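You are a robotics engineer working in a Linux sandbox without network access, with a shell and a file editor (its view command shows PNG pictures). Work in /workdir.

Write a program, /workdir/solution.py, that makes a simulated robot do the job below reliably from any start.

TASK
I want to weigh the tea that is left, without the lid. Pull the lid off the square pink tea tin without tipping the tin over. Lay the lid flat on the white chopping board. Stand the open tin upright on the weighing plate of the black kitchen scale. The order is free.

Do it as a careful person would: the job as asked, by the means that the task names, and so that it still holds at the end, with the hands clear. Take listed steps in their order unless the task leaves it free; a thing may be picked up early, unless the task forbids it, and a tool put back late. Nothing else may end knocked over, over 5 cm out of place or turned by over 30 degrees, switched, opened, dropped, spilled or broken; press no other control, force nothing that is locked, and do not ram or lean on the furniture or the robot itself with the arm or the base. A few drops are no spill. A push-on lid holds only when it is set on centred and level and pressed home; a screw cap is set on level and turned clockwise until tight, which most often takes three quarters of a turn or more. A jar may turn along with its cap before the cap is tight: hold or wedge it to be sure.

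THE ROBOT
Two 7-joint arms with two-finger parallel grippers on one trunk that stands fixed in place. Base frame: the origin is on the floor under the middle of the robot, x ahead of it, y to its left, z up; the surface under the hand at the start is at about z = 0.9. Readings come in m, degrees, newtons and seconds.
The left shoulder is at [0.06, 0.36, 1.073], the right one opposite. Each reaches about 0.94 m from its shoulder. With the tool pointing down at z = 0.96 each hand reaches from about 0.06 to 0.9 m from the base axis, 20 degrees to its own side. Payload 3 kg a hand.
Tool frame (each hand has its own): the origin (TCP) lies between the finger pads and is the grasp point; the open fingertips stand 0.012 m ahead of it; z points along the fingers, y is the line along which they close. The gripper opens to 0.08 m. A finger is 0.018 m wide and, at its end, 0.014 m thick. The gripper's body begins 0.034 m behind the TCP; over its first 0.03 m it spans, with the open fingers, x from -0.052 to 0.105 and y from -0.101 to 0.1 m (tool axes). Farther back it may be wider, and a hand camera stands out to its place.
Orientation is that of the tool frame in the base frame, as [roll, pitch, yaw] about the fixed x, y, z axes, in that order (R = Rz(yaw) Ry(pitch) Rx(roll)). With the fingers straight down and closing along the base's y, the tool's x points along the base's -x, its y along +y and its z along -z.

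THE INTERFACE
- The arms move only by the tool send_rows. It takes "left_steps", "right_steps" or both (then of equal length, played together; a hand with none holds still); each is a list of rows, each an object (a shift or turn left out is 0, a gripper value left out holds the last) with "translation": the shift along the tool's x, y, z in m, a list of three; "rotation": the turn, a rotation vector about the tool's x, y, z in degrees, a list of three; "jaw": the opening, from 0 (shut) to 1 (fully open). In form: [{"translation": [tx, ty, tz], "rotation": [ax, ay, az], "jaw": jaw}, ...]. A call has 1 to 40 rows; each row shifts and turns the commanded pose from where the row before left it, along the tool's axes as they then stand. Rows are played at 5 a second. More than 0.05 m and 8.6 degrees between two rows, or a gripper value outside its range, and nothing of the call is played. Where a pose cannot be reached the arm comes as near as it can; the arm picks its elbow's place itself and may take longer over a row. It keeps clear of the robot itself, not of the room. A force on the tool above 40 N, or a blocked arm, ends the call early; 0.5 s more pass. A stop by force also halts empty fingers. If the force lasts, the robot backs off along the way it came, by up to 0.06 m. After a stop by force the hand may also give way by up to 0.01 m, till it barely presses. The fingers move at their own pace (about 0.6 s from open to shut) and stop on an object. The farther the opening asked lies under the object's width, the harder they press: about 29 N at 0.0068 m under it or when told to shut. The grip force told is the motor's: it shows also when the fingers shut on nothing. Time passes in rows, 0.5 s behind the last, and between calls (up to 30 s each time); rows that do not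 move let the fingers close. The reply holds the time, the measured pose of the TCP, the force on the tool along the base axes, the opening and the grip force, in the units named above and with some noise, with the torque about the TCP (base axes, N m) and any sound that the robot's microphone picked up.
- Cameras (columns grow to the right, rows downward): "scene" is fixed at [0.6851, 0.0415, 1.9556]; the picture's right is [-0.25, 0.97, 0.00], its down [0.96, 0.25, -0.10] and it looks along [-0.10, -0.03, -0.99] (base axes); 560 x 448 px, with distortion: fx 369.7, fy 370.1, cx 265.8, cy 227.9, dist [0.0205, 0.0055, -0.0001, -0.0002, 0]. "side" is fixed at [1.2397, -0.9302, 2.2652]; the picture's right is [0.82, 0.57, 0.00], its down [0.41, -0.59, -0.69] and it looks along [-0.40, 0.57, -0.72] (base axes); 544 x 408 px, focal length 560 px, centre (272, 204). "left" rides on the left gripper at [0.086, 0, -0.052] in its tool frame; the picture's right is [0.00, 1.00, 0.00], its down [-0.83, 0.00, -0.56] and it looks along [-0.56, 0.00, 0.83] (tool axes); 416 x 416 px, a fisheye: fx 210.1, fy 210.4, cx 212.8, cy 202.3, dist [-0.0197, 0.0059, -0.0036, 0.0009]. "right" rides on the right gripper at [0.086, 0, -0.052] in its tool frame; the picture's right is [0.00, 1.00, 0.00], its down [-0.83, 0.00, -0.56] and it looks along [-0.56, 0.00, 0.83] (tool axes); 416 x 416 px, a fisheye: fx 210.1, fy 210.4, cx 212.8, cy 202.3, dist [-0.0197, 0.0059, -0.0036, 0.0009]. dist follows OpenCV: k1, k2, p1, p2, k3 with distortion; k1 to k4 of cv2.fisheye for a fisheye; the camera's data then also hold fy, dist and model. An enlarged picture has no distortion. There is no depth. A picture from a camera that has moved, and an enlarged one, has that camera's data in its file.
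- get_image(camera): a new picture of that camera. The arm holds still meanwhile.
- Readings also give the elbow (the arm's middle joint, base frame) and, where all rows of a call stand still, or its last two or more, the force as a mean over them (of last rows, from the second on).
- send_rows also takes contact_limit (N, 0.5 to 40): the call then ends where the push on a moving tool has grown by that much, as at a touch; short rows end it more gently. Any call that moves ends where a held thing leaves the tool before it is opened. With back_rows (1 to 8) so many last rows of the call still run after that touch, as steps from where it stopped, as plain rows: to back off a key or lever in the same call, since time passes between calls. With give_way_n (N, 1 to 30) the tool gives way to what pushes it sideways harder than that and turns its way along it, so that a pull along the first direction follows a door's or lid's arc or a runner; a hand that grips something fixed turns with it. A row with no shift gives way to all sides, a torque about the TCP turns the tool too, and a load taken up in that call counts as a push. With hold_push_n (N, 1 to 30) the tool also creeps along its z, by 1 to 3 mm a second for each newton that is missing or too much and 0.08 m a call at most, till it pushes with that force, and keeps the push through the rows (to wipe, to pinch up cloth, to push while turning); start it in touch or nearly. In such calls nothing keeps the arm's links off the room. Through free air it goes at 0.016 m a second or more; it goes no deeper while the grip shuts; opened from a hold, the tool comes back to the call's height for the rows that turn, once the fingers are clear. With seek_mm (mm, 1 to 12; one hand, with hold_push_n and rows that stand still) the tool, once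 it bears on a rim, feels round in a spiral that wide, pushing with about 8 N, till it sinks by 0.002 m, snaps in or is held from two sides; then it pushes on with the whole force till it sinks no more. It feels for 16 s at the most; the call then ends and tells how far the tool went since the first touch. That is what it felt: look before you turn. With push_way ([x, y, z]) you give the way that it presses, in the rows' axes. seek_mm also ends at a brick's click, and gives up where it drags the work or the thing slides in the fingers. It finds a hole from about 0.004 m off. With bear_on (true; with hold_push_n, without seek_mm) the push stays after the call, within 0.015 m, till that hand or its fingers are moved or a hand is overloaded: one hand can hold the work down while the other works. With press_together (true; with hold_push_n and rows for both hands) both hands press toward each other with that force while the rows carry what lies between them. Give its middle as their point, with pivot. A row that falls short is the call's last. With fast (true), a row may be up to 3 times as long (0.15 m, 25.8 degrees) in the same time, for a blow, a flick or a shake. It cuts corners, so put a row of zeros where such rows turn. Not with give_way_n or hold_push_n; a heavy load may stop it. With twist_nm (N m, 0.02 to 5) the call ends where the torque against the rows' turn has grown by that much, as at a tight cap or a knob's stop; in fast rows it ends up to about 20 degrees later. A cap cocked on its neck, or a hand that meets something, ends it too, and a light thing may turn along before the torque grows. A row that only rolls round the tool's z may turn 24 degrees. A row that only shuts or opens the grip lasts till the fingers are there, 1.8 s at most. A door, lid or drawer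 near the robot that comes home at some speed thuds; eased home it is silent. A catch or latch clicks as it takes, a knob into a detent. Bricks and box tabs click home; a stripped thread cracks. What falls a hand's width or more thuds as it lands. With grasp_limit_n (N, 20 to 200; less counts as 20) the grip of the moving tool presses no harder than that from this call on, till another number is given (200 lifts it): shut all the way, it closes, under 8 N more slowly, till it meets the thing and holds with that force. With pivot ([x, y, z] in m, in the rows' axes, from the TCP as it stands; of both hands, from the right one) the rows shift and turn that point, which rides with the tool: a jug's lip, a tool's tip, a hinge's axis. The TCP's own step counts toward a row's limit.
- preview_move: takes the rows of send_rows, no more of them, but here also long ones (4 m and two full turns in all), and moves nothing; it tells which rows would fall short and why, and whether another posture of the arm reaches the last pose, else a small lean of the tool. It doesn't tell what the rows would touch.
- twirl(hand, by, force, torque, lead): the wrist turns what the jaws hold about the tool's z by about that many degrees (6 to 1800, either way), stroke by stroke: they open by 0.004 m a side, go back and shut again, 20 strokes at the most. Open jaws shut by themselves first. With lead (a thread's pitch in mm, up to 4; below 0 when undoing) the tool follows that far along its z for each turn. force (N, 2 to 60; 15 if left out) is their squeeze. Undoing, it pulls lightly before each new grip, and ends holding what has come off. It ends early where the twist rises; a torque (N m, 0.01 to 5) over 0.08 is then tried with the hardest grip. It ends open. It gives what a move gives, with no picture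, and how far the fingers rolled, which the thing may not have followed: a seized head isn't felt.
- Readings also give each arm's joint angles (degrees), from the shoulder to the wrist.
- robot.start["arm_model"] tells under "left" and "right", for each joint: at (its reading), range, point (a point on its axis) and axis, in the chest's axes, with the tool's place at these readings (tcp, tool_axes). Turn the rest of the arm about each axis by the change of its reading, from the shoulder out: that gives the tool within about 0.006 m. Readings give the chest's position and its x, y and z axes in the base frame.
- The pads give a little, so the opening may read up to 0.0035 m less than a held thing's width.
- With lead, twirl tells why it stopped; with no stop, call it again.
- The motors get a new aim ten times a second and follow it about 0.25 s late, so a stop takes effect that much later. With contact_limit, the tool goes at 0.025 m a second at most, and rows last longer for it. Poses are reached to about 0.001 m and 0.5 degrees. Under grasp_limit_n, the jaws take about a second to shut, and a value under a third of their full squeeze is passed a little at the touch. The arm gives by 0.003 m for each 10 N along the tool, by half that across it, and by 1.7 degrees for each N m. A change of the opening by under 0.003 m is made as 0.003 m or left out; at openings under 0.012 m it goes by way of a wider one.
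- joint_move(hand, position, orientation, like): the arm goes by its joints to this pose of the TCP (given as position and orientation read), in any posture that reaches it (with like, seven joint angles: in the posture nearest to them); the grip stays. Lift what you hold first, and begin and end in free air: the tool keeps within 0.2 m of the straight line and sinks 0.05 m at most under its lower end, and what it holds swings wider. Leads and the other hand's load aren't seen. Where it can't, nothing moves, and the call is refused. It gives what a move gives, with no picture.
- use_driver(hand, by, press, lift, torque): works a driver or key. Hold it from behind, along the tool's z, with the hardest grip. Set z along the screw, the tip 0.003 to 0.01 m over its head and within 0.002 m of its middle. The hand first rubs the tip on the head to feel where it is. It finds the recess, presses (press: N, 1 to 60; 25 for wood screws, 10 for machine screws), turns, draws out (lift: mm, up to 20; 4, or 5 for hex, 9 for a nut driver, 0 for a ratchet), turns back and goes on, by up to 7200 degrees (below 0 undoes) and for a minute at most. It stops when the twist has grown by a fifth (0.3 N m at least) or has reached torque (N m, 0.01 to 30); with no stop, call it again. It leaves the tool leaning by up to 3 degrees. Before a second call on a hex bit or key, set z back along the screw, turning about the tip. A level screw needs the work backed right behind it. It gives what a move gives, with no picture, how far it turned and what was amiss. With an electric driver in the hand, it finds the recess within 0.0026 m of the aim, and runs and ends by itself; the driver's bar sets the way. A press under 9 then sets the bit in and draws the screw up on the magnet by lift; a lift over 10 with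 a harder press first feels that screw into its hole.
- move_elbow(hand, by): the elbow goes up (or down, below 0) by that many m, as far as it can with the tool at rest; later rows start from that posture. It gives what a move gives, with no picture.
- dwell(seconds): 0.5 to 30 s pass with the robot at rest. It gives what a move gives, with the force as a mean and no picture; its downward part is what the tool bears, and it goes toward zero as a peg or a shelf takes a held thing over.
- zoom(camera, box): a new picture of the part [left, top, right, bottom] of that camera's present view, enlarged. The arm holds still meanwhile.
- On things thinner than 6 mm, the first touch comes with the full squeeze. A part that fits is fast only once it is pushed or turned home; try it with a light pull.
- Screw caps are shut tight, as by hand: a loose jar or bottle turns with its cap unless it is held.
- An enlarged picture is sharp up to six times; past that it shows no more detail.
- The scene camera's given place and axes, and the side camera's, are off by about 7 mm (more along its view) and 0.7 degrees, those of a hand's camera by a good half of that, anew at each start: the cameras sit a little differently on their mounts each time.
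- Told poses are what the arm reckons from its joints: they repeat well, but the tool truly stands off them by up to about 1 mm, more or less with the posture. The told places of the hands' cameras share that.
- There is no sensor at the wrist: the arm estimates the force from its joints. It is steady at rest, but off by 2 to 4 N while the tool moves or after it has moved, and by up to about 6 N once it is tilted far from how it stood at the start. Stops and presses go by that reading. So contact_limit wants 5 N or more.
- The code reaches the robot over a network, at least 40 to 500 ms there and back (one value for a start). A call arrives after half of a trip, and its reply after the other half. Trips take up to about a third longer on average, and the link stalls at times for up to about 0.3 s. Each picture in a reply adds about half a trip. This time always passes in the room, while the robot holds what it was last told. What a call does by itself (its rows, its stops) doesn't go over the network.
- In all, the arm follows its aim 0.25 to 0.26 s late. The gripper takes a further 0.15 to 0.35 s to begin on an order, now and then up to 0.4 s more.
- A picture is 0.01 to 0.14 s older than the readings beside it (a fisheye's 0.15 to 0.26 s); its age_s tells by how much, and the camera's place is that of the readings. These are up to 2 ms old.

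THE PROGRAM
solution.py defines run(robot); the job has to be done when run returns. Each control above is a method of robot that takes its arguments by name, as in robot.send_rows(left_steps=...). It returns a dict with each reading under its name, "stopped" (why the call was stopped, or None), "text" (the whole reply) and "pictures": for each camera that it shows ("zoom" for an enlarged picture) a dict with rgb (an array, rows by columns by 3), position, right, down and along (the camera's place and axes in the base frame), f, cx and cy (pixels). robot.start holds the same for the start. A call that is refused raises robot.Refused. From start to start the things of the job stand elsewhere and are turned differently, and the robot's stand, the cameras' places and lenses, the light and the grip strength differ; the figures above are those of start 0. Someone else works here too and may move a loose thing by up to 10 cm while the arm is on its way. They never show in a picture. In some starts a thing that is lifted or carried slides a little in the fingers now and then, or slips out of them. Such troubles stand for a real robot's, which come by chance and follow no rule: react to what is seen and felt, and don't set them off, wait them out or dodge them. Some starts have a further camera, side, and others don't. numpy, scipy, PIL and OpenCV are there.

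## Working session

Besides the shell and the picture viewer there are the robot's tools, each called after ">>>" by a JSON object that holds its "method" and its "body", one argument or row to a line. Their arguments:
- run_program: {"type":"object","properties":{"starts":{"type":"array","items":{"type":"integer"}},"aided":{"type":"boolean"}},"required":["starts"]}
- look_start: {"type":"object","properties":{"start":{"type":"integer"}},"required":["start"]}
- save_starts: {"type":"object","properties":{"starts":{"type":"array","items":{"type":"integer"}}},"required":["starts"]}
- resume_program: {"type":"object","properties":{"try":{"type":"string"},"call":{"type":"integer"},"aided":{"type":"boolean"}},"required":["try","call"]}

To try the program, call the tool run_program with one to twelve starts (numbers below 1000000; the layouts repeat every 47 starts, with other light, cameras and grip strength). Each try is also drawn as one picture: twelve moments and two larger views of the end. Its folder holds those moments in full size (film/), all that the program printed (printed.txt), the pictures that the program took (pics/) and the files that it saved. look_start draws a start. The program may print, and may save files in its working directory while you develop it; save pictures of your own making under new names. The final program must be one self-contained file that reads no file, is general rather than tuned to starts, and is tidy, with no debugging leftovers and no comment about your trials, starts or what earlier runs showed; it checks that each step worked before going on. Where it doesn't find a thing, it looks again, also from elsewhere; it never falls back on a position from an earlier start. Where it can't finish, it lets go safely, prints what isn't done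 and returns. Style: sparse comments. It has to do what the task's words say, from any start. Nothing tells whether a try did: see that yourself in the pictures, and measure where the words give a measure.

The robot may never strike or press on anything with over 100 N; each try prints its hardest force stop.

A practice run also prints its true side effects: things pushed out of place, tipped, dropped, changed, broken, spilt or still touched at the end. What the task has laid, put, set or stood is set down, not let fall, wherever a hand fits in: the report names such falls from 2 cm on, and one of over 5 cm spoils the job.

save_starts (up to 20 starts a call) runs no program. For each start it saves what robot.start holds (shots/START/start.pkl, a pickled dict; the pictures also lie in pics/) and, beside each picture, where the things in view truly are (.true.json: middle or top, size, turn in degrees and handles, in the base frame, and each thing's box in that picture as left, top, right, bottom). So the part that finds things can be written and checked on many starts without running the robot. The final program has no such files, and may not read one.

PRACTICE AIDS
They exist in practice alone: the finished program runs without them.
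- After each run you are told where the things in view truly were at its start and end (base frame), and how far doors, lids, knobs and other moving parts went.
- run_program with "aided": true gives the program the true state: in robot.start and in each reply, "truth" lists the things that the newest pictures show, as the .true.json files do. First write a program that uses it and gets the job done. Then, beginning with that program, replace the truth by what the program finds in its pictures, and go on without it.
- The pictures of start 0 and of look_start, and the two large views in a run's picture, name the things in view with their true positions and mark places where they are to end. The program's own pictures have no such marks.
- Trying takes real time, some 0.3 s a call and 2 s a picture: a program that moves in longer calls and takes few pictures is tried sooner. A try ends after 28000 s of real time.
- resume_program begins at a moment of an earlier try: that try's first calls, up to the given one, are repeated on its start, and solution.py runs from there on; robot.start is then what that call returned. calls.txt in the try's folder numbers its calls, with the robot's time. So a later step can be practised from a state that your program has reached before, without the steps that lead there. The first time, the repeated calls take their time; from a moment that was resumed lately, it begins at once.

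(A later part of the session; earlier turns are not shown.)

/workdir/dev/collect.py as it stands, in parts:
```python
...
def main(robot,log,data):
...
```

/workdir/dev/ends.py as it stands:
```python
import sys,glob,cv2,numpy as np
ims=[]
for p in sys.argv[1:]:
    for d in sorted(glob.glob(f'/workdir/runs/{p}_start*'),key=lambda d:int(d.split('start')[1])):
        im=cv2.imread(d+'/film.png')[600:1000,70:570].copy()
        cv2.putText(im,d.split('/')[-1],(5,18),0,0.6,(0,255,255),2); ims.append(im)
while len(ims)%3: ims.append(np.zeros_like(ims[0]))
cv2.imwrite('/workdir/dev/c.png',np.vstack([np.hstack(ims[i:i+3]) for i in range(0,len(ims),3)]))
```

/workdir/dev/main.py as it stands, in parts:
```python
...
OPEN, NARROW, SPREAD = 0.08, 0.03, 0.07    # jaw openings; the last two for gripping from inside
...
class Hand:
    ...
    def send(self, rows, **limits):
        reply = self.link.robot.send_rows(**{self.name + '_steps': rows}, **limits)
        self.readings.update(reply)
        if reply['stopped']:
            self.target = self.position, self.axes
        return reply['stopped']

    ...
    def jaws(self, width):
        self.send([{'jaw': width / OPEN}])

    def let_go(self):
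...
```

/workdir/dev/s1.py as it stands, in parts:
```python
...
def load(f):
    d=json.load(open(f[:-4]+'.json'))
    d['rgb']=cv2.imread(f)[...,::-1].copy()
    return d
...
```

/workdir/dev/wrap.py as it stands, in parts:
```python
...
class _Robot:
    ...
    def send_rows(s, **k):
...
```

>>> {"method": "resume_program", "body": {
  "try": "033_start296",
  "call": 29
}}

```text
start 296: the program ran to its end; ended at 45 s after 0 calls; force stops 0; side effects: tea tin/cap is still touched; picture: runs/037_start296/film.png
truly, at the start (base frame, m): tea tin middle [0.625, -0.424, 0.956], turned 143.0 degrees; lid middle [0.625, -0.424, 1.007], turned 143.0 degrees; chopping board top [0.543, 0.113, 0.912], turned 111.0 degrees; kitchen scale pan top [0.858, 0.201, 0.918], turned -86.0 degrees; kitchen scale tare button middle [0.758, 0.139, 0.919], slid to -0.0 (shut 0.0, open 0.002); chopping board middle [0.543, 0.113, 0.906], turned 111.0 degrees; kitchen scale middle [0.84, 0.2, 0.909], turned -86.0 degrees; teaspoon middle [0.768, -0.115, 0.907], turned -10.0 degrees; ladle middle [0.83, 0.365, 0.93], turned -2.0 degrees; spoon middle [0.732, -0.465, 0.909], turned 85.0 degrees; cream china bowl middle [0.895, -0.107, 0.919], turned -90.0 degrees; deep china bowl middle [0.768, -0.212, 0.926], turned -90.0 degrees; banana middle [1.012, 0.2, 0.919], turned -90.0 degrees; glass sugar bowl middle [0.82, -0.339, 0.926], turned -90.0 degrees
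truly, at the end (base frame, m): tea tin middle [0.625, -0.424, 0.956], turned 143.0 degrees; lid middle [0.625, -0.424, 1.007], turned 143.0 degrees; chopping board top [0.543, 0.113, 0.912], turned 111.0 degrees; kitchen scale pan top [0.858, 0.201, 0.918], turned -86.0 degrees; spoon middle [0.732, -0.465, 0.909], turned 85.0 degrees; glass sugar bowl middle [0.82, -0.339, 0.926], turned -90.0 degrees; fluted glass bowl middle [0.859, -0.444, 0.928], turned -90.0 degrees; deep china bowl middle [0.768, -0.212, 0.926], turned -90.0 degrees; saffron box lid middle [0.897, -0.299, 0.93], turned -92.0 degrees; saffron box middle [0.896, -0.298, 0.925], turned -92.0 degrees; apple middle [0.93, -0.353, 0.944], turned -90.0 degrees; fluted glass bowl middle [0.9, -0.575, 0.928], turned -83.0 degrees; grape middle [0.925, -0.315, 0.914], turned -90.0 degrees; grape middle [0.935, -0.284, 0.933], turned -90.0 degrees; smoked glass bowl middle [0.889, -0.209, 0.926], turned -90.0 degrees; grape middle [0.928, -0.262, 0.927], turned -90.0 degrees
truly, parts that move: kitchen scale tare button slides from 0 (shut) to 2 (open) mm: -0 at the start, -0 to -0 on the way, -0 at the end; top counter drawer slides from 0 (shut) to 475 (open) mm: 0 at the start, 0 to 0 on the way, 0 at the end
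time_s: 45.3
right_position: [0.6246, -0.4231, 1.0285]
right_orientation: [-179.7, 0.1, -126.8]
right_force: [-0.2, -0.8, 0.9]
right_moment: [-0.04, -0.01, 0.09]
right_grip_width: 0.08
right_finger_force: 0.1
right joints allow a turn about the tool's z of: [180.0, -150.0]
stopped in row 8 (right hand): the force on the tool changed by as much as was asked; the commanded pose now lies on the row's line, as far along as the tool got
```

>>> {"method": "resume_program", "body": {
  "try": "033_start296",
  "call": 76
}}

```text
start 296: the program ran to its end; ended at 122 s after 0 calls; force stops 1, the hardest at 40 N; side effects: tea tin is still touched; tea tin/cap is still touched; picture: runs/038_start296/film.png
truly, at the start (base frame, m): tea tin middle [0.625, -0.424, 0.956], turned 143.0 degrees; lid middle [0.625, -0.424, 1.007], turned 143.0 degrees; chopping board top [0.543, 0.113, 0.912], turned 111.0 degrees; kitchen scale pan top [0.858, 0.201, 0.918], turned -86.0 degrees; kitchen scale tare button middle [0.758, 0.139, 0.919], slid to -0.0 (shut 0.0, open 0.002); chopping board middle [0.543, 0.113, 0.906], turned 111.0 degrees; kitchen scale middle [0.84, 0.2, 0.909], turned -86.0 degrees; teaspoon middle [0.768, -0.115, 0.907], turned -10.0 degrees; ladle middle [0.83, 0.365, 0.93], turned -2.0 degrees; spoon middle [0.732, -0.465, 0.909], turned 85.0 degrees; cream china bowl middle [0.895, -0.107, 0.919], turned -90.0 degrees; deep china bowl middle [0.768, -0.212, 0.926], turned -90.0 degrees; banana middle [1.012, 0.2, 0.919], turned -90.0 degrees; glass sugar bowl middle [0.82, -0.339, 0.926], turned -90.0 degrees
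truly, at the end (base frame, m): tea tin middle [0.514, -0.236, 0.956], turned -178.0 degrees; lid middle [0.514, -0.236, 1.007], turned -178.0 degrees; chopping board top [0.543, 0.113, 0.912], turned 111.0 degrees; kitchen scale pan top [0.858, 0.201, 0.918], turned -86.0 degrees; deep china bowl middle [0.768, -0.212, 0.926], turned -90.0 degrees; teaspoon middle [0.768, -0.115, 0.907], turned -10.0 degrees; spoon middle [0.732, -0.465, 0.909], turned 85.0 degrees; top counter drawer middle [0.682, -0.4, 0.771], slid to 0.0 (shut 0.0, open 0.475); glass sugar bowl middle [0.82, -0.339, 0.926], turned -90.0 degrees; chopping board middle [0.543, 0.113, 0.906], turned 111.0 degrees; smoked glass bowl middle [0.889, -0.209, 0.926], turned -90.0 degrees; saffron box middle [0.896, -0.298, 0.925], turned -92.0 degrees; saffron box lid middle [0.897, -0.299, 0.93], turned -92.0 degrees; cream china bowl middle [0.895, -0.107, 0.919], turned -90.0 degrees; fluted glass bowl middle [0.859, -0.444, 0.928], turned -90.0 degrees; grape middle [0.928, -0.262, 0.927], turned -90.0 degrees
truly, parts that move: kitchen scale tare button slides from 0 (shut) to 2 (open) mm: -0 at the start, -0 to -0 on the way, -0 at the end; top counter drawer slides from 0 (shut) to 475 (open) mm: 0 at the start, 0 to 0 on the way, 0 at the end
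time_s: 122.1
right_position: [0.5149, -0.2475, 1.0257]
right_orientation: [179.9, 0.1, -87.7]
right_force: [0.2, -2.2, 0.4]
right_mean force: [-0.2, -1.96, 0.75]
right_moment: [0.32, -0.09, 0.07]
right_grip_width: 0.0768
right_finger_force: 32.1
stops so far: 1, the hardest at 40 N
```

```bash
cd /workdir; cat > solution.py <<'E'
def run(robot):
    print('\n'.join(l for l in robot.start['text'].split('\n') if not l.startswith(('chest', 'right_joint', 'right_elbow', 'left_joint', 'left_elbow'))))
E
```

```text
(no output)
```

>>> {"method": "resume_program", "body": {
  "try": "033_start296",
  "call": 58
}}

```text
start 296: the program ran to its end; ended at 87 s after 0 calls; force stops 1, the hardest at 40 N; side effects: tea tin/cap is still touched; picture: runs/039_start296/film.png
truly, at the start (base frame, m): tea tin middle [0.625, -0.424, 0.956], turned 143.0 degrees; lid middle [0.625, -0.424, 1.007], turned 143.0 degrees; chopping board top [0.543, 0.113, 0.912], turned 111.0 degrees; kitchen scale pan top [0.858, 0.201, 0.918], turned -86.0 degrees; kitchen scale tare button middle [0.758, 0.139, 0.919], slid to -0.0 (shut 0.0, open 0.002); chopping board middle [0.543, 0.113, 0.906], turned 111.0 degrees; kitchen scale middle [0.84, 0.2, 0.909], turned -86.0 degrees; teaspoon middle [0.768, -0.115, 0.907], turned -10.0 degrees; ladle middle [0.83, 0.365, 0.93], turned -2.0 degrees; spoon middle [0.732, -0.465, 0.909], turned 85.0 degrees; cream china bowl middle [0.895, -0.107, 0.919], turned -90.0 degrees; deep china bowl middle [0.768, -0.212, 0.926], turned -90.0 degrees; banana middle [1.012, 0.2, 0.919], turned -90.0 degrees; glass sugar bowl middle [0.82, -0.339, 0.926], turned -90.0 degrees
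truly, at the end (base frame, m): tea tin middle [0.625, -0.424, 0.972], turned 143.0 degrees; lid middle [0.625, -0.424, 1.023], turned 143.0 degrees; chopping board top [0.543, 0.113, 0.912], turned 111.0 degrees; kitchen scale pan top [0.858, 0.201, 0.918], turned -86.0 degrees; spoon middle [0.732, -0.465, 0.909], turned 85.0 degrees; glass sugar bowl middle [0.82, -0.339, 0.926], turned -90.0 degrees; fluted glass bowl middle [0.859, -0.444, 0.928], turned -90.0 degrees; top counter drawer middle [0.682, -0.4, 0.771], slid to 0.0 (shut 0.0, open 0.475); deep china bowl middle [0.768, -0.212, 0.926], turned -90.0 degrees; saffron box lid middle [0.897, -0.299, 0.93], turned -92.0 degrees; saffron box middle [0.896, -0.298, 0.925], turned -92.0 degrees; apple middle [0.93, -0.353, 0.944], turned -90.0 degrees; fluted glass bowl middle [0.9, -0.575, 0.928], turned -83.0 degrees; grape middle [0.925, -0.315, 0.914], turned -90.0 degrees; grape middle [0.935, -0.284, 0.933], turned -90.0 degrees; smoked glass bowl middle [0.889, -0.209, 0.926], turned -90.0 degrees
truly, parts that move: kitchen scale tare button slides from 0 (shut) to 2 (open) mm: -0 at the start, -0 to -0 on the way, -0 at the end; top counter drawer slides from 0 (shut) to 475 (open) mm: 0 at the start, 0 to 0 on the way, 0 at the end
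time_s: 86.5
left_position: [0.4384, 0.5368, 1.2516]
left_orientation: [-180.0, -0.2, -176.1]
left_force: [-0.5, -0.8, -0.5]
left_moment: [-0.01, -0.07, 0.05]
left_grip_width: 0.08
left_finger_force: 0.0
right_position: [0.6254, -0.4242, 1.0412]
right_orientation: [180.0, 0.1, -127.0]
right_force: [-0.5, 0.4, -3.4]
right_moment: [-0.02, -0.08, 0.0]
right_grip_width: 0.0768
right_finger_force: 33.1
right joints allow a turn about the tool's z of: [180.0, -150.0]
stops so far: 1, the hardest at 40 N
```

>>> {"method": "resume_program", "body": {
  "try": "033_start296",
  "call": 40
}}

```text
start 296: the program ran to its end; ended at 60 s after 0 calls; force stops 1, the hardest at 40 N; side effects: none; picture: runs/040_start296/film.png
truly, at the start (base frame, m): tea tin middle [0.625, -0.424, 0.956], turned 143.0 degrees; lid middle [0.625, -0.424, 1.007], turned 143.0 degrees; chopping board top [0.543, 0.113, 0.912], turned 111.0 degrees; kitchen scale pan top [0.858, 0.201, 0.918], turned -86.0 degrees; kitchen scale tare button middle [0.758, 0.139, 0.919], slid to -0.0 (shut 0.0, open 0.002); chopping board middle [0.543, 0.113, 0.906], turned 111.0 degrees; kitchen scale middle [0.84, 0.2, 0.909], turned -86.0 degrees; teaspoon middle [0.768, -0.115, 0.907], turned -10.0 degrees; ladle middle [0.83, 0.365, 0.93], turned -2.0 degrees; spoon middle [0.732, -0.465, 0.909], turned 85.0 degrees; cream china bowl middle [0.895, -0.107, 0.919], turned -90.0 degrees; deep china bowl middle [0.768, -0.212, 0.926], turned -90.0 degrees; banana middle [1.012, 0.2, 0.919], turned -90.0 degrees; glass sugar bowl middle [0.82, -0.339, 0.926], turned -90.0 degrees
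truly, at the end (base frame, m): tea tin middle [0.625, -0.424, 0.956], turned 143.0 degrees; lid middle [0.625, -0.424, 1.007], turned 143.0 degrees; chopping board top [0.543, 0.113, 0.912], turned 111.0 degrees; kitchen scale pan top [0.858, 0.201, 0.918], turned -86.0 degrees; spoon middle [0.732, -0.465, 0.909], turned 85.0 degrees; glass sugar bowl middle [0.82, -0.339, 0.926], turned -90.0 degrees; fluted glass bowl middle [0.859, -0.444, 0.928], turned -90.0 degrees; top counter drawer middle [0.682, -0.4, 0.771], slid to 0.0 (shut 0.0, open 0.475); deep china bowl middle [0.768, -0.212, 0.926], turned -90.0 degrees; saffron box lid middle [0.897, -0.299, 0.93], turned -92.0 degrees; saffron box middle [0.896, -0.298, 0.925], turned -92.0 degrees; apple middle [0.93, -0.353, 0.944], turned -90.0 degrees; fluted glass bowl middle [0.9, -0.575, 0.928], turned -83.0 degrees; grape middle [0.925, -0.315, 0.914], turned -90.0 degrees; grape middle [0.935, -0.284, 0.933], turned -90.0 degrees; smoked glass bowl middle [0.889, -0.209, 0.926], turned -90.0 degrees
truly, parts that move: kitchen scale tare button slides from 0 (shut) to 2 (open) mm: -0 at the start, -0 to -0 on the way, -0 at the end; top counter drawer slides from 0 (shut) to 475 (open) mm: 0 at the start, 0 to 0 on the way, 0 at the end
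time_s: 60.0
left_position: [0.4384, 0.5368, 1.2516]
left_orientation: [-180.0, -0.1, -176.1]
left_force: [-0.1, -0.2, 0.4]
left_moment: [-0.08, 0.11, 0.14]
left_grip_width: 0.08
left_finger_force: 0.0
right_position: [0.6265, -0.4249, 1.0423]
right_orientation: [179.8, -0.1, -126.8]
right_force: [0.2, 0.1, -1.4]
right_moment: [0.05, -0.21, 0.04]
right_grip_width: 0.0768
right_finger_force: 0.1
right joints allow a turn about the tool's z of: [180.0, -150.0]
stops so far: 1, the hardest at 40 N
```

>>> {"method": "resume_program", "body": {
  "try": "033_start296",
  "call": 39
}}

```text
start 296: the program ran to its end; ended at 58 s after 0 calls; force stops 1, the hardest at 40 N; side effects: tea tin/cap is still touched; picture: runs/041_start296/film.png
truly, at the start (base frame, m): tea tin middle [0.625, -0.424, 0.956], turned 143.0 degrees; lid middle [0.625, -0.424, 1.007], turned 143.0 degrees; chopping board top [0.543, 0.113, 0.912], turned 111.0 degrees; kitchen scale pan top [0.858, 0.201, 0.918], turned -86.0 degrees; kitchen scale tare button middle [0.758, 0.139, 0.919], slid to -0.0 (shut 0.0, open 0.002); chopping board middle [0.543, 0.113, 0.906], turned 111.0 degrees; kitchen scale middle [0.84, 0.2, 0.909], turned -86.0 degrees; teaspoon middle [0.768, -0.115, 0.907], turned -10.0 degrees; ladle middle [0.83, 0.365, 0.93], turned -2.0 degrees; spoon middle [0.732, -0.465, 0.909], turned 85.0 degrees; cream china bowl middle [0.895, -0.107, 0.919], turned -90.0 degrees; deep china bowl middle [0.768, -0.212, 0.926], turned -90.0 degrees; banana middle [1.012, 0.2, 0.919], turned -90.0 degrees; glass sugar bowl middle [0.82, -0.339, 0.926], turned -90.0 degrees
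truly, at the end (base frame, m): tea tin middle [0.625, -0.424, 0.957], turned 143.0 degrees; lid middle [0.625, -0.424, 1.007], turned 143.0 degrees; chopping board top [0.543, 0.113, 0.912], turned 111.0 degrees; kitchen scale pan top [0.858, 0.201, 0.918], turned -86.0 degrees; spoon middle [0.732, -0.465, 0.909], turned 85.0 degrees; glass sugar bowl middle [0.82, -0.339, 0.926], turned -90.0 degrees; fluted glass bowl middle [0.859, -0.444, 0.928], turned -90.0 degrees; top counter drawer middle [0.682, -0.4, 0.771], slid to 0.0 (shut 0.0, open 0.475); deep china bowl middle [0.768, -0.212, 0.926], turned -90.0 degrees; saffron box lid middle [0.897, -0.299, 0.93], turned -92.0 degrees; saffron box middle [0.896, -0.298, 0.925], turned -92.0 degrees; apple middle [0.93, -0.353, 0.944], turned -90.0 degrees; fluted glass bowl middle [0.9, -0.575, 0.928], turned -83.0 degrees; grape middle [0.925, -0.315, 0.914], turned -90.0 degrees; grape middle [0.935, -0.284, 0.933], turned -90.0 degrees; smoked glass bowl middle [0.889, -0.209, 0.926], turned -90.0 degrees
truly, parts that move: kitchen scale tare button slides from 0 (shut) to 2 (open) mm: -0 at the start, -0 to -0 on the way, -0 at the end; top counter drawer slides from 0 (shut) to 475 (open) mm: 0 at the start, 0 to 0 on the way, 0 at the end
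time_s: 58.3
left_position: [0.4384, 0.5368, 1.2516]
left_orientation: [-180.0, -0.1, -176.1]
left_force: [0.2, -0.1, 0.3]
left_mean force: [-0.89, -0.08, -0.02]
left_moment: [-0.07, 0.14, 0.13]
left_grip_width: 0.08
left_finger_force: 0.0
right_position: [0.6257, -0.4243, 1.0257]
right_orientation: [179.7, -0.1, -126.8]
right_force: [-0.7, -0.4, 2.0]
right_mean force: [0.23, -0.71, 2.68]
right_moment: [0.1, -0.2, 0.01]
right_grip_width: 0.0768
right_finger_force: 32.2
right joints allow a turn about the tool's z of: [180.0, -150.0]
stops so far: 1, the hardest at 40 N
stopped in row 1 (right hand): the force on the tool passed its limit at 40 N (the readings are from after the stop); the commanded pose is now the measured one
```

```bash
cd /workdir; python3 - <<'E'
p='dev/main.py'
s=open(p).read()
a='''        self.send([{'jaw': width / OPEN}])
'''
b='''        rows = [{'jaw': width / OPEN}]
        if self.send(rows):  # a stop halts the fingers
            self.send(rows)
'''
assert s.count(a)==1
open(p,'w').write(s.replace(a,b))
E
cat > solution.py <<'E'
def run(robot):
    for rows in ([{'jaw': 0.85}], [{'translation': [0, 0, -0.004]}] * 4 + [{}]):
        r = robot.send_rows(right_steps=rows)
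        print(r['right_position'], r['right_grip_width'], r['right_finger_force'], r['right_force'], r['stopped'])
E
```

```text
(no output)
```

>>> {"method": "resume_program", "body": {
  "try": "033_start296",
  "call": 39
}}

```text
start 296: the program ran to its end; ended at 61 s after 2 calls; force stops 1, the hardest at 40 N; side effects: tea tin/cap is still touched; picture: runs/042_start296/film.png
truly, at the start (base frame, m): tea tin middle [0.625, -0.424, 0.956], turned 143.0 degrees; lid middle [0.625, -0.424, 1.007], turned 143.0 degrees; chopping board top [0.543, 0.113, 0.912], turned 111.0 degrees; kitchen scale pan top [0.858, 0.201, 0.918], turned -86.0 degrees; kitchen scale tare button middle [0.758, 0.139, 0.919], slid to -0.0 (shut 0.0, open 0.002); chopping board middle [0.543, 0.113, 0.906], turned 111.0 degrees; kitchen scale middle [0.84, 0.2, 0.909], turned -86.0 degrees; teaspoon middle [0.768, -0.115, 0.907], turned -10.0 degrees; ladle middle [0.83, 0.365, 0.93], turned -2.0 degrees; spoon middle [0.732, -0.465, 0.909], turned 85.0 degrees; cream china bowl middle [0.895, -0.107, 0.919], turned -90.0 degrees; deep china bowl middle [0.768, -0.212, 0.926], turned -90.0 degrees; banana middle [1.012, 0.2, 0.919], turned -90.0 degrees; glass sugar bowl middle [0.82, -0.339, 0.926], turned -90.0 degrees
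truly, at the end (base frame, m): tea tin middle [0.626, -0.425, 0.973], turned 143.0 degrees; lid middle [0.626, -0.425, 1.023], turned 143.0 degrees; chopping board top [0.543, 0.113, 0.912], turned 111.0 degrees; kitchen scale pan top [0.858, 0.201, 0.918], turned -86.0 degrees; spoon middle [0.732, -0.465, 0.909], turned 85.0 degrees; glass sugar bowl middle [0.82, -0.339, 0.926], turned -90.0 degrees; fluted glass bowl middle [0.859, -0.444, 0.928], turned -90.0 degrees; top counter drawer middle [0.682, -0.4, 0.771], slid to 0.0 (shut 0.0, open 0.475); deep china bowl middle [0.768, -0.212, 0.926], turned -90.0 degrees; saffron box lid middle [0.897, -0.299, 0.93], turned -92.0 degrees; saffron box middle [0.896, -0.298, 0.925], turned -92.0 degrees; apple middle [0.93, -0.353, 0.944], turned -90.0 degrees; fluted glass bowl middle [0.9, -0.575, 0.928], turned -83.0 degrees; grape middle [0.925, -0.315, 0.914], turned -90.0 degrees; grape middle [0.935, -0.284, 0.933], turned -90.0 degrees; smoked glass bowl middle [0.889, -0.209, 0.926], turned -90.0 degrees
truly, parts that move: kitchen scale tare button slides from 0 (shut) to 2 (open) mm: -0 at the start, -0 to -0 on the way, -0 at the end; top counter drawer slides from 0 (shut) to 475 (open) mm: 0 at the start, 0 to 0 on the way, 0 at the end
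[0.6258, -0.4244, 1.0257] 0.0768 33.0 [0.2, -0.7, 1.0] None
[0.6261, -0.4248, 1.0419] 0.0768 33.1 [-1.0, -0.9, -3.3] None
```

```bash
cd /workdir; cp dev/main.py solution.py; python3 -c "import ast;ast.parse(open('solution.py').read())"; md5sum solution.py
```

```text
63e68d5be8c6175fde9d1e253d8e8a0b  solution.py
```

>>> {"method": "run_program", "body": {
  "starts": [306,307,308,309,310,311,312,313,314,315,316,317]
}}

```text
start 306: the program ran to its end; ended at 210 s after 122 calls; force stops 0; side effects: none; picture: runs/043_start306/film.png
truly, at the start (base frame, m): tea tin middle [0.606, -0.265, 0.956], turned -55.0 degrees; lid middle [0.606, -0.265, 1.007], turned -55.0 degrees; chopping board top [0.55, 0.189, 0.912], turned -99.0 degrees; kitchen scale pan top [0.858, 0.201, 0.918], turned -86.0 degrees; chopping board middle [0.55, 0.189, 0.906], turned -99.0 degrees; kitchen scale tare button middle [0.758, 0.139, 0.919], slid to -0.0 (shut 0.0, open 0.002); kitchen scale middle [0.84, 0.2, 0.909], turned -86.0 degrees; deep china bowl middle [0.768, -0.212, 0.926], turned -90.0 degrees; ladle middle [0.83, 0.365, 0.93], turned -2.0 degrees; spoon middle [0.732, -0.465, 0.909], turned 85.0 degrees; glass sugar bowl middle [0.82, -0.338, 0.926], turned -90.0 degrees; teaspoon middle [0.768, -0.115, 0.907], turned -10.0 degrees
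truly, at the end (base frame, m): tea tin middle [0.856, 0.199, 0.974], turned -40.0 degrees; lid middle [0.553, 0.201, 0.921], turned -98.0 degrees; chopping board top [0.55, 0.189, 0.912], turned -99.0 degrees; kitchen scale pan top [0.858, 0.201, 0.918], turned -86.0 degrees; spoon middle [0.732, -0.465, 0.909], turned 85.0 degrees
truly, parts that move: kitchen scale tare button slides from 0 (shut) to 2 (open) mm: -0 at the start, -0 to -0 on the way, -0 at the end; top counter drawer slides from 0 (shut) to 475 (open) mm: 0 at the start, 0 to 0 on the way, 0 at the end; second counter drawer slides from 0 (shut) to 475 (open) mm: 0 at the start, 0 to 0 on the way, 0 at the end; baking cupboard door turns from 0 (shut) to 108 (open) degrees: 0 at the start, 0 to 0 on the way, 0 at the end
Done: the open tin stands on the scale and the lid lies on the board.

start 307: the program ran to its end; ended at 272 s after 148 calls; force stops 0; side effects: none; picture: runs/043_start307/film.png
truly, at the start (base frame, m): tea tin middle [0.581, -0.12, 0.956], turned 177.0 degrees; lid middle [0.581, -0.12, 1.007], turned 177.0 degrees; chopping board top [0.58, 0.12, 0.912], turned -90.0 degrees; kitchen scale pan top [0.858, 0.201, 0.918], turned -86.0 degrees; chopping board middle [0.58, 0.12, 0.906], turned -90.0 degrees; kitchen scale tare button middle [0.758, 0.139, 0.919], slid to -0.0 (shut 0.0, open 0.002); kitchen scale middle [0.84, 0.2, 0.909], turned -86.0 degrees; ladle middle [0.83, 0.365, 0.93], turned -2.0 degrees; deep china bowl middle [0.768, -0.212, 0.926], turned -90.0 degrees; teaspoon middle [0.768, -0.115, 0.907], turned -10.0 degrees; glass sugar bowl middle [0.82, -0.339, 0.926], turned -90.0 degrees; spoon middle [0.732, -0.465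, 0.909], turned 85.0 degrees
truly, at the end (base frame, m): tea tin middle [0.854, 0.195, 0.974], turned -132.0 degrees; lid middle [0.579, 0.12, 0.921], turned 179.0 degrees; chopping board top [0.58, 0.12, 0.912], turned -90.0 degrees; kitchen scale pan top [0.858, 0.201, 0.918], turned -86.0 degrees; spoon middle [0.732, -0.465, 0.909], turned 85.0 degrees
truly, parts that move: kitchen scale tare button slides from 0 (shut) to 2 (open) mm: -0 at the start, -0 to -0 on the way, -0 at the end; top counter drawer slides from 0 (shut) to 475 (open) mm: 0 at the start, 0 to 0 on the way, 0 at the end; second counter drawer slides from 0 (shut) to 475 (open) mm: 0 at the start, 0 to 0 on the way, 0 at the end
Done: the open tin stands on the scale and the lid lies on the board.

start 308: the program ran to its end; ended at 216 s after 135 calls; force stops 0; side effects: none; picture: runs/043_start308/film.png
truly, at the start (base frame, m): tea tin middle [0.448, -0.188, 0.956], turned -33.0 degrees; lid middle [0.448, -0.188, 1.007], turned -33.0 degrees; chopping board top [0.464, 0.314, 0.912], turned 89.0 degrees; kitchen scale pan top [0.808, 0.251, 0.918], turned -86.0 degrees; spoon middle [0.682, -0.415, 0.909], turned 85.0 degrees; glass sugar bowl middle [0.77, -0.289, 0.926], turned -90.0 degrees; deep china bowl middle [0.718, -0.162, 0.926], turned -90.0 degrees; kitchen scale tare button middle [0.708, 0.189, 0.919], slid to -0.0 (shut 0.0, open 0.002); fluted glass bowl middle [0.809, -0.394, 0.928], turned -90.0 degrees; chopping board middle [0.464, 0.314, 0.906], turned 89.0 degrees; saffron box lid middle [0.847, -0.249, 0.93], turned -92.0 degrees; saffron box middle [0.846, -0.248, 0.925], turned -92.0 degrees; apple middle [0.88, -0.303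, 0.944], turned -90.0 degrees; smoked glass bowl middle [0.839, -0.159, 0.926], turned -90.0 degrees; kitchen scale middle [0.79, 0.25, 0.909], turned -86.0 degrees; grape middle [0.885, -0.234, 0.933], turned -90.0 degrees
truly, at the end (base frame, m): tea tin middle [0.807, 0.25, 0.974], turned 48.0 degrees; lid middle [0.444, 0.299, 0.921], turned -1.0 degrees; chopping board top [0.464, 0.314, 0.912], turned 89.0 degrees; kitchen scale pan top [0.808, 0.251, 0.918], turned -86.0 degrees; chopping board middle [0.464, 0.314, 0.906], turned 89.0 degrees; spoon middle [0.682, -0.415, 0.909], turned 85.0 degrees; window handle middle [0.674, 0.828, 1.447], turned to 0.0 degrees (shut 0.0, open 90.0)
truly, parts that move: kitchen scale tare button slides from 0 (shut) to 2 (open) mm: -0 at the start, -0 to -0 on the way, -0 at the end; window handle turns from 0 (shut) to 90 (open) degrees: 0 at the start, 0 to 0 on the way, 0 at the end; top counter drawer slides from 0 (shut) to 475 (open) mm: 0 at the start, 0 to 0 on the way, 0 at the end; second counter drawer slides from 0 (shut) to 475 (open) mm: 0 at the start, 0 to 0 on the way, 0 at the end; baking cupboard door turns from 0 (shut) to 108 (open) degrees: 0 at the start, 0 to 0 on the way, 0 at the end
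Done: the open tin stands on the scale and the lid lies on the board.

start 309: the program ran to its end; ended at 360 s after 195 calls; force stops 0; side effects: none; picture: runs/043_start309/film.png
truly, at the start (base frame, m): tea tin middle [0.499, -0.309, 0.956], turned 83.0 degrees; lid middle [0.499, -0.309, 1.007], turned 83.0 degrees; chopping board top [0.534, 0.003, 0.912], turned 77.0 degrees; kitchen scale pan top [0.858, 0.151, 0.918], turned -86.0 degrees; chopping board middle [0.534, 0.003, 0.906], turned 77.0 degrees; kitchen scale tare button middle [0.758, 0.089, 0.919], slid to -0.0 (shut 0.0, open 0.002); spoon middle [0.732, -0.515, 0.909], turned 85.0 degrees; deep china bowl middle [0.768, -0.262, 0.926], turned -90.0 degrees
truly, at the end (base frame, m): tea tin middle [0.859, 0.148, 0.974], turned 140.0 degrees; lid middle [0.536, 0.018, 0.921], turned 76.0 degrees; chopping board top [0.534, 0.003, 0.912], turned 77.0 degrees; kitchen scale pan top [0.858, 0.151, 0.918], turned -86.0 degrees; spoon middle [0.732, -0.515, 0.909], turned 85.0 degrees
truly, parts that move: kitchen scale tare button slides from 0 (shut) to 2 (open) mm: -0 at the start, -0 to -0 on the way, -0 at the end
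Done: the open tin stands on the scale and the lid lies on the board.

start 310: the program ran to its end; ended at 206 s after 126 calls; force stops 0; side effects: none; picture: runs/043_start310/film.png
truly, at the start (base frame, m): tea tin middle [0.59, -0.349, 0.956], turned -123.0 degrees; lid middle [0.59, -0.349, 1.007], turned -123.0 degrees; chopping board top [0.536, 0.11, 0.912], turned -101.0 degrees; kitchen scale pan top [0.808, 0.201, 0.918], turned -86.0 degrees; chopping board middle [0.536, 0.11, 0.906], turned -101.0 degrees; spoon middle [0.682, -0.465, 0.909], turned 85.0 degrees; deep china bowl middle [0.718, -0.212, 0.926], turned -90.0 degrees; kitchen scale tare button middle [0.708, 0.139, 0.919], slid to -0.0 (shut 0.0, open 0.002); glass sugar bowl middle [0.77, -0.339, 0.926], turned -90.0 degrees; teaspoon middle [0.718, -0.115, 0.907], turned -10.0 degrees; fluted glass bowl middle [0.809, -0.444, 0.928], turned -90.0 degrees; saffron box lid middle [0.847, -0.299, 0.93], turned -92.0 degrees; saffron box middle [0.846, -0.298, 0.925], turned -92.0 degrees; kitchen scale middle [0.79, 0.2, 0.909], turned -86.0 degrees; smoked glass bowl middle [0.839, -0.209, 0.926], turned -90.0 degrees; top counter drawer middle [0.632, -0.4, 0.771], slid to 0.0 (shut 0.0, open 0.475)
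truly, at the end (base frame, m): tea tin middle [0.804, 0.208, 0.974], turned -41.0 degrees; lid middle [0.539, 0.124, 0.921], turned -102.0 degrees; chopping board top [0.536, 0.11, 0.912], turned -101.0 degrees; kitchen scale pan top [0.808, 0.201, 0.918], turned -86.0 degrees; spoon middle [0.682, -0.465, 0.909], turned 85.0 degrees
truly, parts that move: kitchen scale tare button slides from 0 (shut) to 2 (open) mm: -0 at the start, -0 to -0 on the way, -0 at the end; top counter drawer slides from 0 (shut) to 475 (open) mm: 0 at the start, 0 to 0 on the way, 0 at the end; second counter drawer slides from 0 (shut) to 475 (open) mm: 0 at the start, 0 to 0 on the way, 0 at the end
Done: the open tin stands on the scale and the lid lies on the board.

start 311: the program ran to its end; ended at 318 s after 175 calls; force stops 0; side effects: none; picture: runs/043_start311/film.png
truly, at the start (base frame, m): tea tin middle [0.517, -0.381, 0.956], turned -18.0 degrees; lid middle [0.517, -0.381, 1.007], turned -18.0 degrees; chopping board top [0.546, 0.315, 0.912], turned 97.0 degrees; kitchen scale pan top [0.858, 0.201, 0.918], turned -86.0 degrees; kitchen scale tare button middle [0.758, 0.139, 0.919], slid to -0.0 (shut 0.0, open 0.002); kitchen scale middle [0.84, 0.2, 0.909], turned -86.0 degrees; chopping board middle [0.546, 0.315, 0.906], turned 97.0 degrees; ladle middle [0.83, 0.365, 0.93], turned -2.0 degrees; teaspoon middle [0.768, -0.115, 0.907], turned -10.0 degrees; spoon middle [0.732, -0.465, 0.909], turned 85.0 degrees; banana middle [1.012, 0.2, 0.919], turned -90.0 degrees; deep china bowl middle [0.768, -0.212, 0.926], turned -90.0 degrees; cream china bowl middle [0.895, -0.106, 0.919], turned -90.0 degrees
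truly, at the end (base frame, m): tea tin middle [0.857, 0.19, 0.974], turned 48.0 degrees; lid middle [0.55, 0.315, 0.921], turned 8.0 degrees; chopping board top [0.546, 0.315, 0.912], turned 97.0 degrees; kitchen scale pan top [0.858, 0.201, 0.918], turned -86.0 degrees; chopping board middle [0.546, 0.315, 0.906], turned 97.0 degrees; spoon middle [0.732, -0.465, 0.909], turned 85.0 degrees
truly, parts that move: kitchen scale tare button slides from 0 (shut) to 2 (open) mm: -0 at the start, -0 to -0 on the way, -0 at the end; top counter drawer slides from 0 (shut) to 475 (open) mm: 0 at the start, 0 to 0 on the way, 0 at the end
Done: the open tin stands on the scale and the lid lies on the board.

start 312: the program ran to its end; ended at 263 s after 168 calls; force stops 0; side effects: none; picture: runs/043_start312/film.png
truly, at the start (base frame, m): tea tin middle [0.615, 0.086, 0.956], turned -35.0 degrees; lid middle [0.615, 0.086, 1.007], turned -35.0 degrees; chopping board top [0.326, 0.462, 0.912], turned 42.0 degrees; kitchen scale pan top [0.464, 0.749, 0.918], turned -41.0 degrees; chopping board middle [0.326, 0.462, 0.906], turned 42.0 degrees; kitchen scale tare button middle [0.438, 0.634, 0.919], slid to -0.0 (shut 0.0, open 0.002); kitchen scale middle [0.453, 0.735, 0.909], turned -41.0 degrees; teaspoon middle [0.624, 0.462, 0.907], turned 35.0 degrees
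truly, at the end (base frame, m): tea tin middle [0.467, 0.746, 0.974], turned 3.0 degrees; lid middle [0.34, 0.448, 0.921], turned -48.0 degrees; chopping board top [0.326, 0.462, 0.912], turned 42.0 degrees; kitchen scale pan top [0.464, 0.749, 0.918], turned -41.0 degrees; ladle middle [0.329, 0.845, 0.93], turned 43.0 degrees; food tub lid middle [0.35, 1.022, 0.97], turned -45.0 degrees; kitchen scale middle [0.453, 0.735, 0.909], turned -41.0 degrees; kitchen scale tare button middle [0.438, 0.634, 0.919], slid to -0.0 (shut 0.0, open 0.002); food tub middle [0.35, 1.022, 0.935], turned -45.0 degrees
truly, parts that move: kitchen scale tare button slides from 0 (shut) to 2 (open) mm: -0 at the start, -0 to -0 on the way, -0 at the end; top counter drawer slides from 0 (shut) to 475 (open) mm: 0 at the start, 0 to 0 on the way, 0 at the end; second counter drawer slides from 0 (shut) to 475 (open) mm: 0 at the start, 0 to 0 on the way, 0 at the end
Done: the open tin stands on the scale and the lid lies on the board.

start 313: the program ran to its end; ended at 219 s after 121 calls; force stops 0; side effects: none; picture: runs/043_start313/film.png
truly, at the start (base frame, m): tea tin middle [0.592, -0.274, 0.956], turned -129.0 degrees; lid middle [0.592, -0.274, 1.007], turned -129.0 degrees; chopping board top [0.52, 0.032, 0.912], turned -96.0 degrees; kitchen scale pan top [0.858, 0.151, 0.918], turned -86.0 degrees; kitchen scale tare button middle [0.758, 0.089, 0.919], slid to -0.0 (shut 0.0, open 0.002); chopping board middle [0.52, 0.032, 0.906], turned -96.0 degrees; spoon middle [0.732, -0.515, 0.909], turned 85.0 degrees; kitchen scale middle [0.84, 0.15, 0.909], turned -86.0 degrees; deep china bowl middle [0.768, -0.262, 0.926], turned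 -90.0 degrees; glass sugar bowl middle [0.82, -0.388, 0.926], turned -90.0 degrees; ladle middle [0.83, 0.315, 0.93], turned -2.0 degrees; fluted glass bowl middle [0.859, -0.493, 0.928], turned -90.0 degrees; teaspoon middle [0.768, -0.165, 0.907], turned -10.0 degrees; top counter drawer middle [0.682, -0.45, 0.771], slid to 0.0 (shut 0.0, open 0.475); saffron box lid middle [0.897, -0.349, 0.93], turned -92.0 degrees; saffron box middle [0.896, -0.348, 0.925], turned -92.0 degrees
truly, at the end (base frame, m): tea tin middle [0.858, 0.144, 0.974], turned -42.0 degrees; lid middle [0.522, 0.045, 0.921], turned -96.0 degrees; chopping board top [0.52, 0.032, 0.912], turned -96.0 degrees; kitchen scale pan top [0.858, 0.151, 0.918], turned -86.0 degrees; spoon middle [0.732, -0.515, 0.909], turned 85.0 degrees
truly, parts that move: kitchen scale tare button slides from 0 (shut) to 2 (open) mm: -0 at the start, -0 to -0 on the way, -0 at the end; top counter drawer slides from 0 (shut) to 475 (open) mm: 0 at the start, 0 to 0 on the way, 0 at the end; second counter drawer slides from 0 (shut) to 475 (open) mm: 0 at the start, 0 to 0 on the way, 0 at the end
Done: the open tin stands on the scale and the lid lies on the board.

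start 314: the program ran to its end; ended at 209 s after 121 calls; force stops 0; side effects: none; picture: runs/043_start314/film.png
truly, at the start (base frame, m): tea tin middle [0.727, 0.017, 0.956], turned 94.0 degrees; lid middle [0.727, 0.017, 1.007], turned 94.0 degrees; chopping board top [0.559, 0.186, 0.912], turned -2.0 degrees; kitchen scale pan top [0.858, 0.201, 0.918], turned -86.0 degrees; deep china bowl middle [0.768, -0.212, 0.926], turned -90.0 degrees; glass sugar bowl middle [0.82, -0.338, 0.926], turned -90.0 degrees; teaspoon middle [0.768, -0.115, 0.907], turned -10.0 degrees; smoked glass bowl middle [0.889, -0.208, 0.926], turned -90.0 degrees; spoon middle [0.732, -0.465, 0.909], turned 85.0 degrees; saffron box lid middle [0.897, -0.299, 0.93], turned -92.0 degrees; chopping board middle [0.559, 0.186, 0.906], turned -2.0 degrees; saffron box middle [0.896, -0.298, 0.925], turned -92.0 degrees; grape middle [0.935, -0.284, 0.933], turned -90.0 degrees; cream china bowl middle [0.895, -0.106, 0.919], turned -90.0 degrees; grape middle [0.946, -0.251, 0.929], turned -90.0 degrees; grape middle [0.959, -0.302, 0.958], turned -90.0 degrees
truly, at the end (base frame, m): tea tin middle [0.859, 0.201, 0.974], turned 49.0 degrees; lid middle [0.56, 0.199, 0.921], turned -2.0 degrees; chopping board top [0.559, 0.186, 0.912], turned -2.0 degrees; kitchen scale pan top [0.858, 0.201, 0.918], turned -86.0 degrees; spoon middle [0.732, -0.465, 0.909], turned 85.0 degrees
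truly, parts that move: kitchen scale tare button slides from 0 (shut) to 2 (open) mm: -0 at the start, -0 to -0 on the way, -0 at the end
Done: the open tin stands on the scale and the lid lies on the board.

start 315: the program ran to its end; ended at 209 s after 141 calls; force stops 0; side effects: none; picture: runs/043_start315/film.png
truly, at the start (base frame, m): tea tin middle [0.586, -0.129, 0.956], turned 27.0 degrees; lid middle [0.586, -0.129, 1.007], turned 27.0 degrees; chopping board top [0.541, 0.148, 0.912], turned -95.0 degrees; kitchen scale pan top [0.858, 0.201, 0.918], turned -86.0 degrees; chopping board middle [0.541, 0.148, 0.906], turned -95.0 degrees; kitchen scale tare button middle [0.758, 0.139, 0.919], slid to -0.0 (shut 0.0, open 0.002); deep china bowl middle [0.768, -0.212, 0.926], turned -90.0 degrees; glass sugar bowl middle [0.82, -0.338, 0.926], turned -90.0 degrees; spoon middle [0.732, -0.465, 0.909], turned 85.0 degrees; teaspoon middle [0.768, -0.115, 0.907], turned -10.0 degrees; kitchen scale middle [0.84, 0.2, 0.909], turned -86.0 degrees; saffron box lid middle [0.897, -0.299, 0.93], turned -92.0 degrees; smoked glass bowl middle [0.889, -0.208, 0.926], turned -90.0 degrees; saffron box middle [0.896, -0.298, 0.925], turned -92.0 degrees; fluted glass bowl middle [0.859, -0.443, 0.928], turned -90.0 degrees; grape middle [0.929, -0.262, 0.927], turned -90.0 degrees
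truly, at the end (base frame, m): tea tin middle [0.854, 0.197, 0.974], turned 48.0 degrees; lid middle [0.543, 0.161, 0.921], turned -4.0 degrees; chopping board top [0.541, 0.148, 0.912], turned -95.0 degrees; kitchen scale pan top [0.858, 0.201, 0.918], turned -86.0 degrees; spoon middle [0.732, -0.465, 0.909], turned 85.0 degrees
truly, parts that move: kitchen scale tare button slides from 0 (shut) to 2 (open) mm: -0 at the start, -0 to -0 on the way, -0 at the end
Done: the open tin stands on the scale and the lid lies on the board.

start 316: the program ran to its end; ended at 219 s after 126 calls; force stops 0; side effects: none; picture: runs/043_start316/film.png
truly, at the start (base frame, m): tea tin middle [0.486, -0.297, 0.956], turned -146.0 degrees; lid middle [0.486, -0.297, 1.007], turned -146.0 degrees; chopping board top [0.571, 0.109, 0.912], turned -86.0 degrees; kitchen scale pan top [0.858, 0.201, 0.918], turned -86.0 degrees; chopping board middle [0.571, 0.109, 0.906], turned -86.0 degrees; kitchen scale tare button middle [0.758, 0.139, 0.919], slid to -0.0 (shut 0.0, open 0.002); kitchen scale middle [0.84, 0.2, 0.909], turned -86.0 degrees; spoon middle [0.732, -0.465, 0.909], turned 85.0 degrees; deep china bowl middle [0.768, -0.212, 0.926], turned -90.0 degrees; teaspoon middle [0.768, -0.115, 0.907], turned -10.0 degrees; ladle middle [0.83, 0.365, 0.93], turned -2.0 degrees
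truly, at the end (base frame, m): tea tin middle [0.858, 0.191, 0.974], turned -132.0 degrees; lid middle [0.57, 0.12, 0.921], turned -175.0 degrees; chopping board top [0.571, 0.109, 0.912], turned -86.0 degrees; kitchen scale pan top [0.858, 0.201, 0.918], turned -86.0 degrees; spoon middle [0.732, -0.465, 0.909], turned 85.0 degrees
truly, parts that move: kitchen scale tare button slides from 0 (shut) to 2 (open) mm: -0 at the start, -0 to -0 on the way, -0 at the end; top counter drawer slides from 0 (shut) to 475 (open) mm: 0 at the start, 0 to 0 on the way, 0 at the end; second counter drawer slides from 0 (shut) to 475 (open) mm: 0 at the start, 0 to 0 on the way, 0 at the end
Done: the open tin stands on the scale and the lid lies on the board.

start 317: the program ran to its end; ended at 224 s after 146 calls; force stops 0; side effects: none; picture: runs/043_start317/film.png
truly, at the start (base frame, m): tea tin middle [0.587, -0.359, 0.956], turned 48.0 degrees; lid middle [0.587, -0.359, 1.007], turned 48.0 degrees; chopping board top [0.517, 0.167, 0.912], turned -93.0 degrees; kitchen scale pan top [0.858, 0.201, 0.918], turned -86.0 degrees; spoon middle [0.732, -0.465, 0.909], turned 85.0 degrees; deep china bowl middle [0.768, -0.212, 0.926], turned -90.0 degrees; chopping board middle [0.517, 0.167, 0.906], turned -93.0 degrees; glass sugar bowl middle [0.82, -0.338, 0.926], turned -90.0 degrees; kitchen scale tare button middle [0.758, 0.139, 0.919], slid to -0.0 (shut 0.0, open 0.002); teaspoon middle [0.768, -0.115, 0.907], turned -10.0 degrees; top counter drawer middle [0.682, -0.4, 0.771], slid to 0.0 (shut 0.0, open 0.475); fluted glass bowl middle [0.859, -0.443, 0.928], turned -90.0 degrees; saffron box lid middle [0.897, -0.299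, 0.93], turned -92.0 degrees; saffron box middle [0.896, -0.298, 0.925], turned -92.0 degrees; smoked glass bowl middle [0.889, -0.208, 0.926], turned -90.0 degrees
truly, at the end (base frame, m): tea tin middle [0.85, 0.203, 0.974], turned 142.0 degrees; lid middle [0.519, 0.176, 0.921], turned 87.0 degrees; chopping board top [0.517, 0.167, 0.912], turned -93.0 degrees; kitchen scale pan top [0.858, 0.201, 0.918], turned -86.0 degrees; spoon middle [0.732, -0.465, 0.909], turned 85.0 degrees
truly, parts that move: kitchen scale tare button slides from 0 (shut) to 2 (open) mm: -0 at the start, -0 to -0 on the way, -0 at the end; top counter drawer slides from 0 (shut) to 475 (open) mm: 0 at the start, 0 to 0 on the way, 0 at the end
Done: the open tin stands on the scale and the lid lies on the board.
```

```bash
cd /workdir; cat > dev/trace.py <<'E'
import sys,glob,json,numpy as np
for run in sys.argv[1:]:
  for d in sorted(glob.glob(f'/workdir/runs/{run}_start*'),key=lambda d:int(d.split('start')[1])):
    out=[];prev=None;carry=False
    for f in sorted(glob.glob(d+'/pics/*.json')):
        n=f.split('/')[-1]
        if n.startswith('000') or 'scene' in n: continue
        j=json.load(open(f)); p=np.array(j['position']); a=np.array(j['along']); h='L' if 'left' in n else 'R'
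        level=a[2]>-0.7 and h=='L' and abs(j['right'][2])<0.2 and p[2]<1.26 and j['down'][2]<-0.4
        if level: tag='carry' if p[2]<1.125 else 'up'
        elif p[2]<1.195 and abs(a[2]+0.83)<0.02 and abs(j['right'][2])<0.03: tag=h+('top' if p[2]>1.16 else 'low')
        else: tag=None
        if tag=='up' and prev=='carry': out.append(f'letgo({q[0]:.2f},{q[1]:.2f})')
        if tag and tag!='up' and (tag!=prev or tag!='carry'): out.append(tag if tag=='carry' else f'{tag}({p[0]:.2f},{p[1]:.2f})')
        if tag: prev=tag; q=p
    print(d.split('start')[1],' '.join(out))
E
python3 dev/trace.py 043; python3 dev/ends.py 043; python3 -c "
import cv2; im=cv2.imread('/workdir/dev/c.png'); cv2.imwrite('/workdir/dev/c.png',cv2.resize(im,None,fx=0.8,fy=0.8,interpolation=cv2.INTER_AREA))"
```

```text
306 Rtop(0.61,-0.27) Rtop(0.54,-0.22) carry
307 Rtop(0.58,-0.13) Rtop(0.56,-0.20) carry Rlow(0.57,-0.11) Rlow(0.57,-0.11)
308 Rtop(0.44,-0.20) Rtop(0.44,-0.20) Rtop(0.45,-0.21) carry
309 Rtop(0.49,-0.32) Rtop(0.51,-0.26) Rtop(0.51,-0.26) carry
310 Rtop(0.58,-0.36) Rtop(0.51,-0.25) carry
311 Rtop(0.51,-0.39) Rtop(0.50,-0.25) carry Llow(0.49,0.02)
312 Rtop(0.62,0.08) Rtop(0.62,0.11) carry Llow(0.54,0.19) Llow(0.53,0.19)
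313 Rtop(0.58,-0.28) Rtop(0.54,-0.23) carry
314 Rtop(0.73,0.01) Rtop(0.58,-0.18) carry
315 Rtop(0.59,-0.14) Rtop(0.56,-0.20) carry
316 Rtop(0.49,-0.30) Rtop(0.50,-0.25) carry
317 Rtop(0.58,-0.36) Rtop(0.53,-0.24) carry
```

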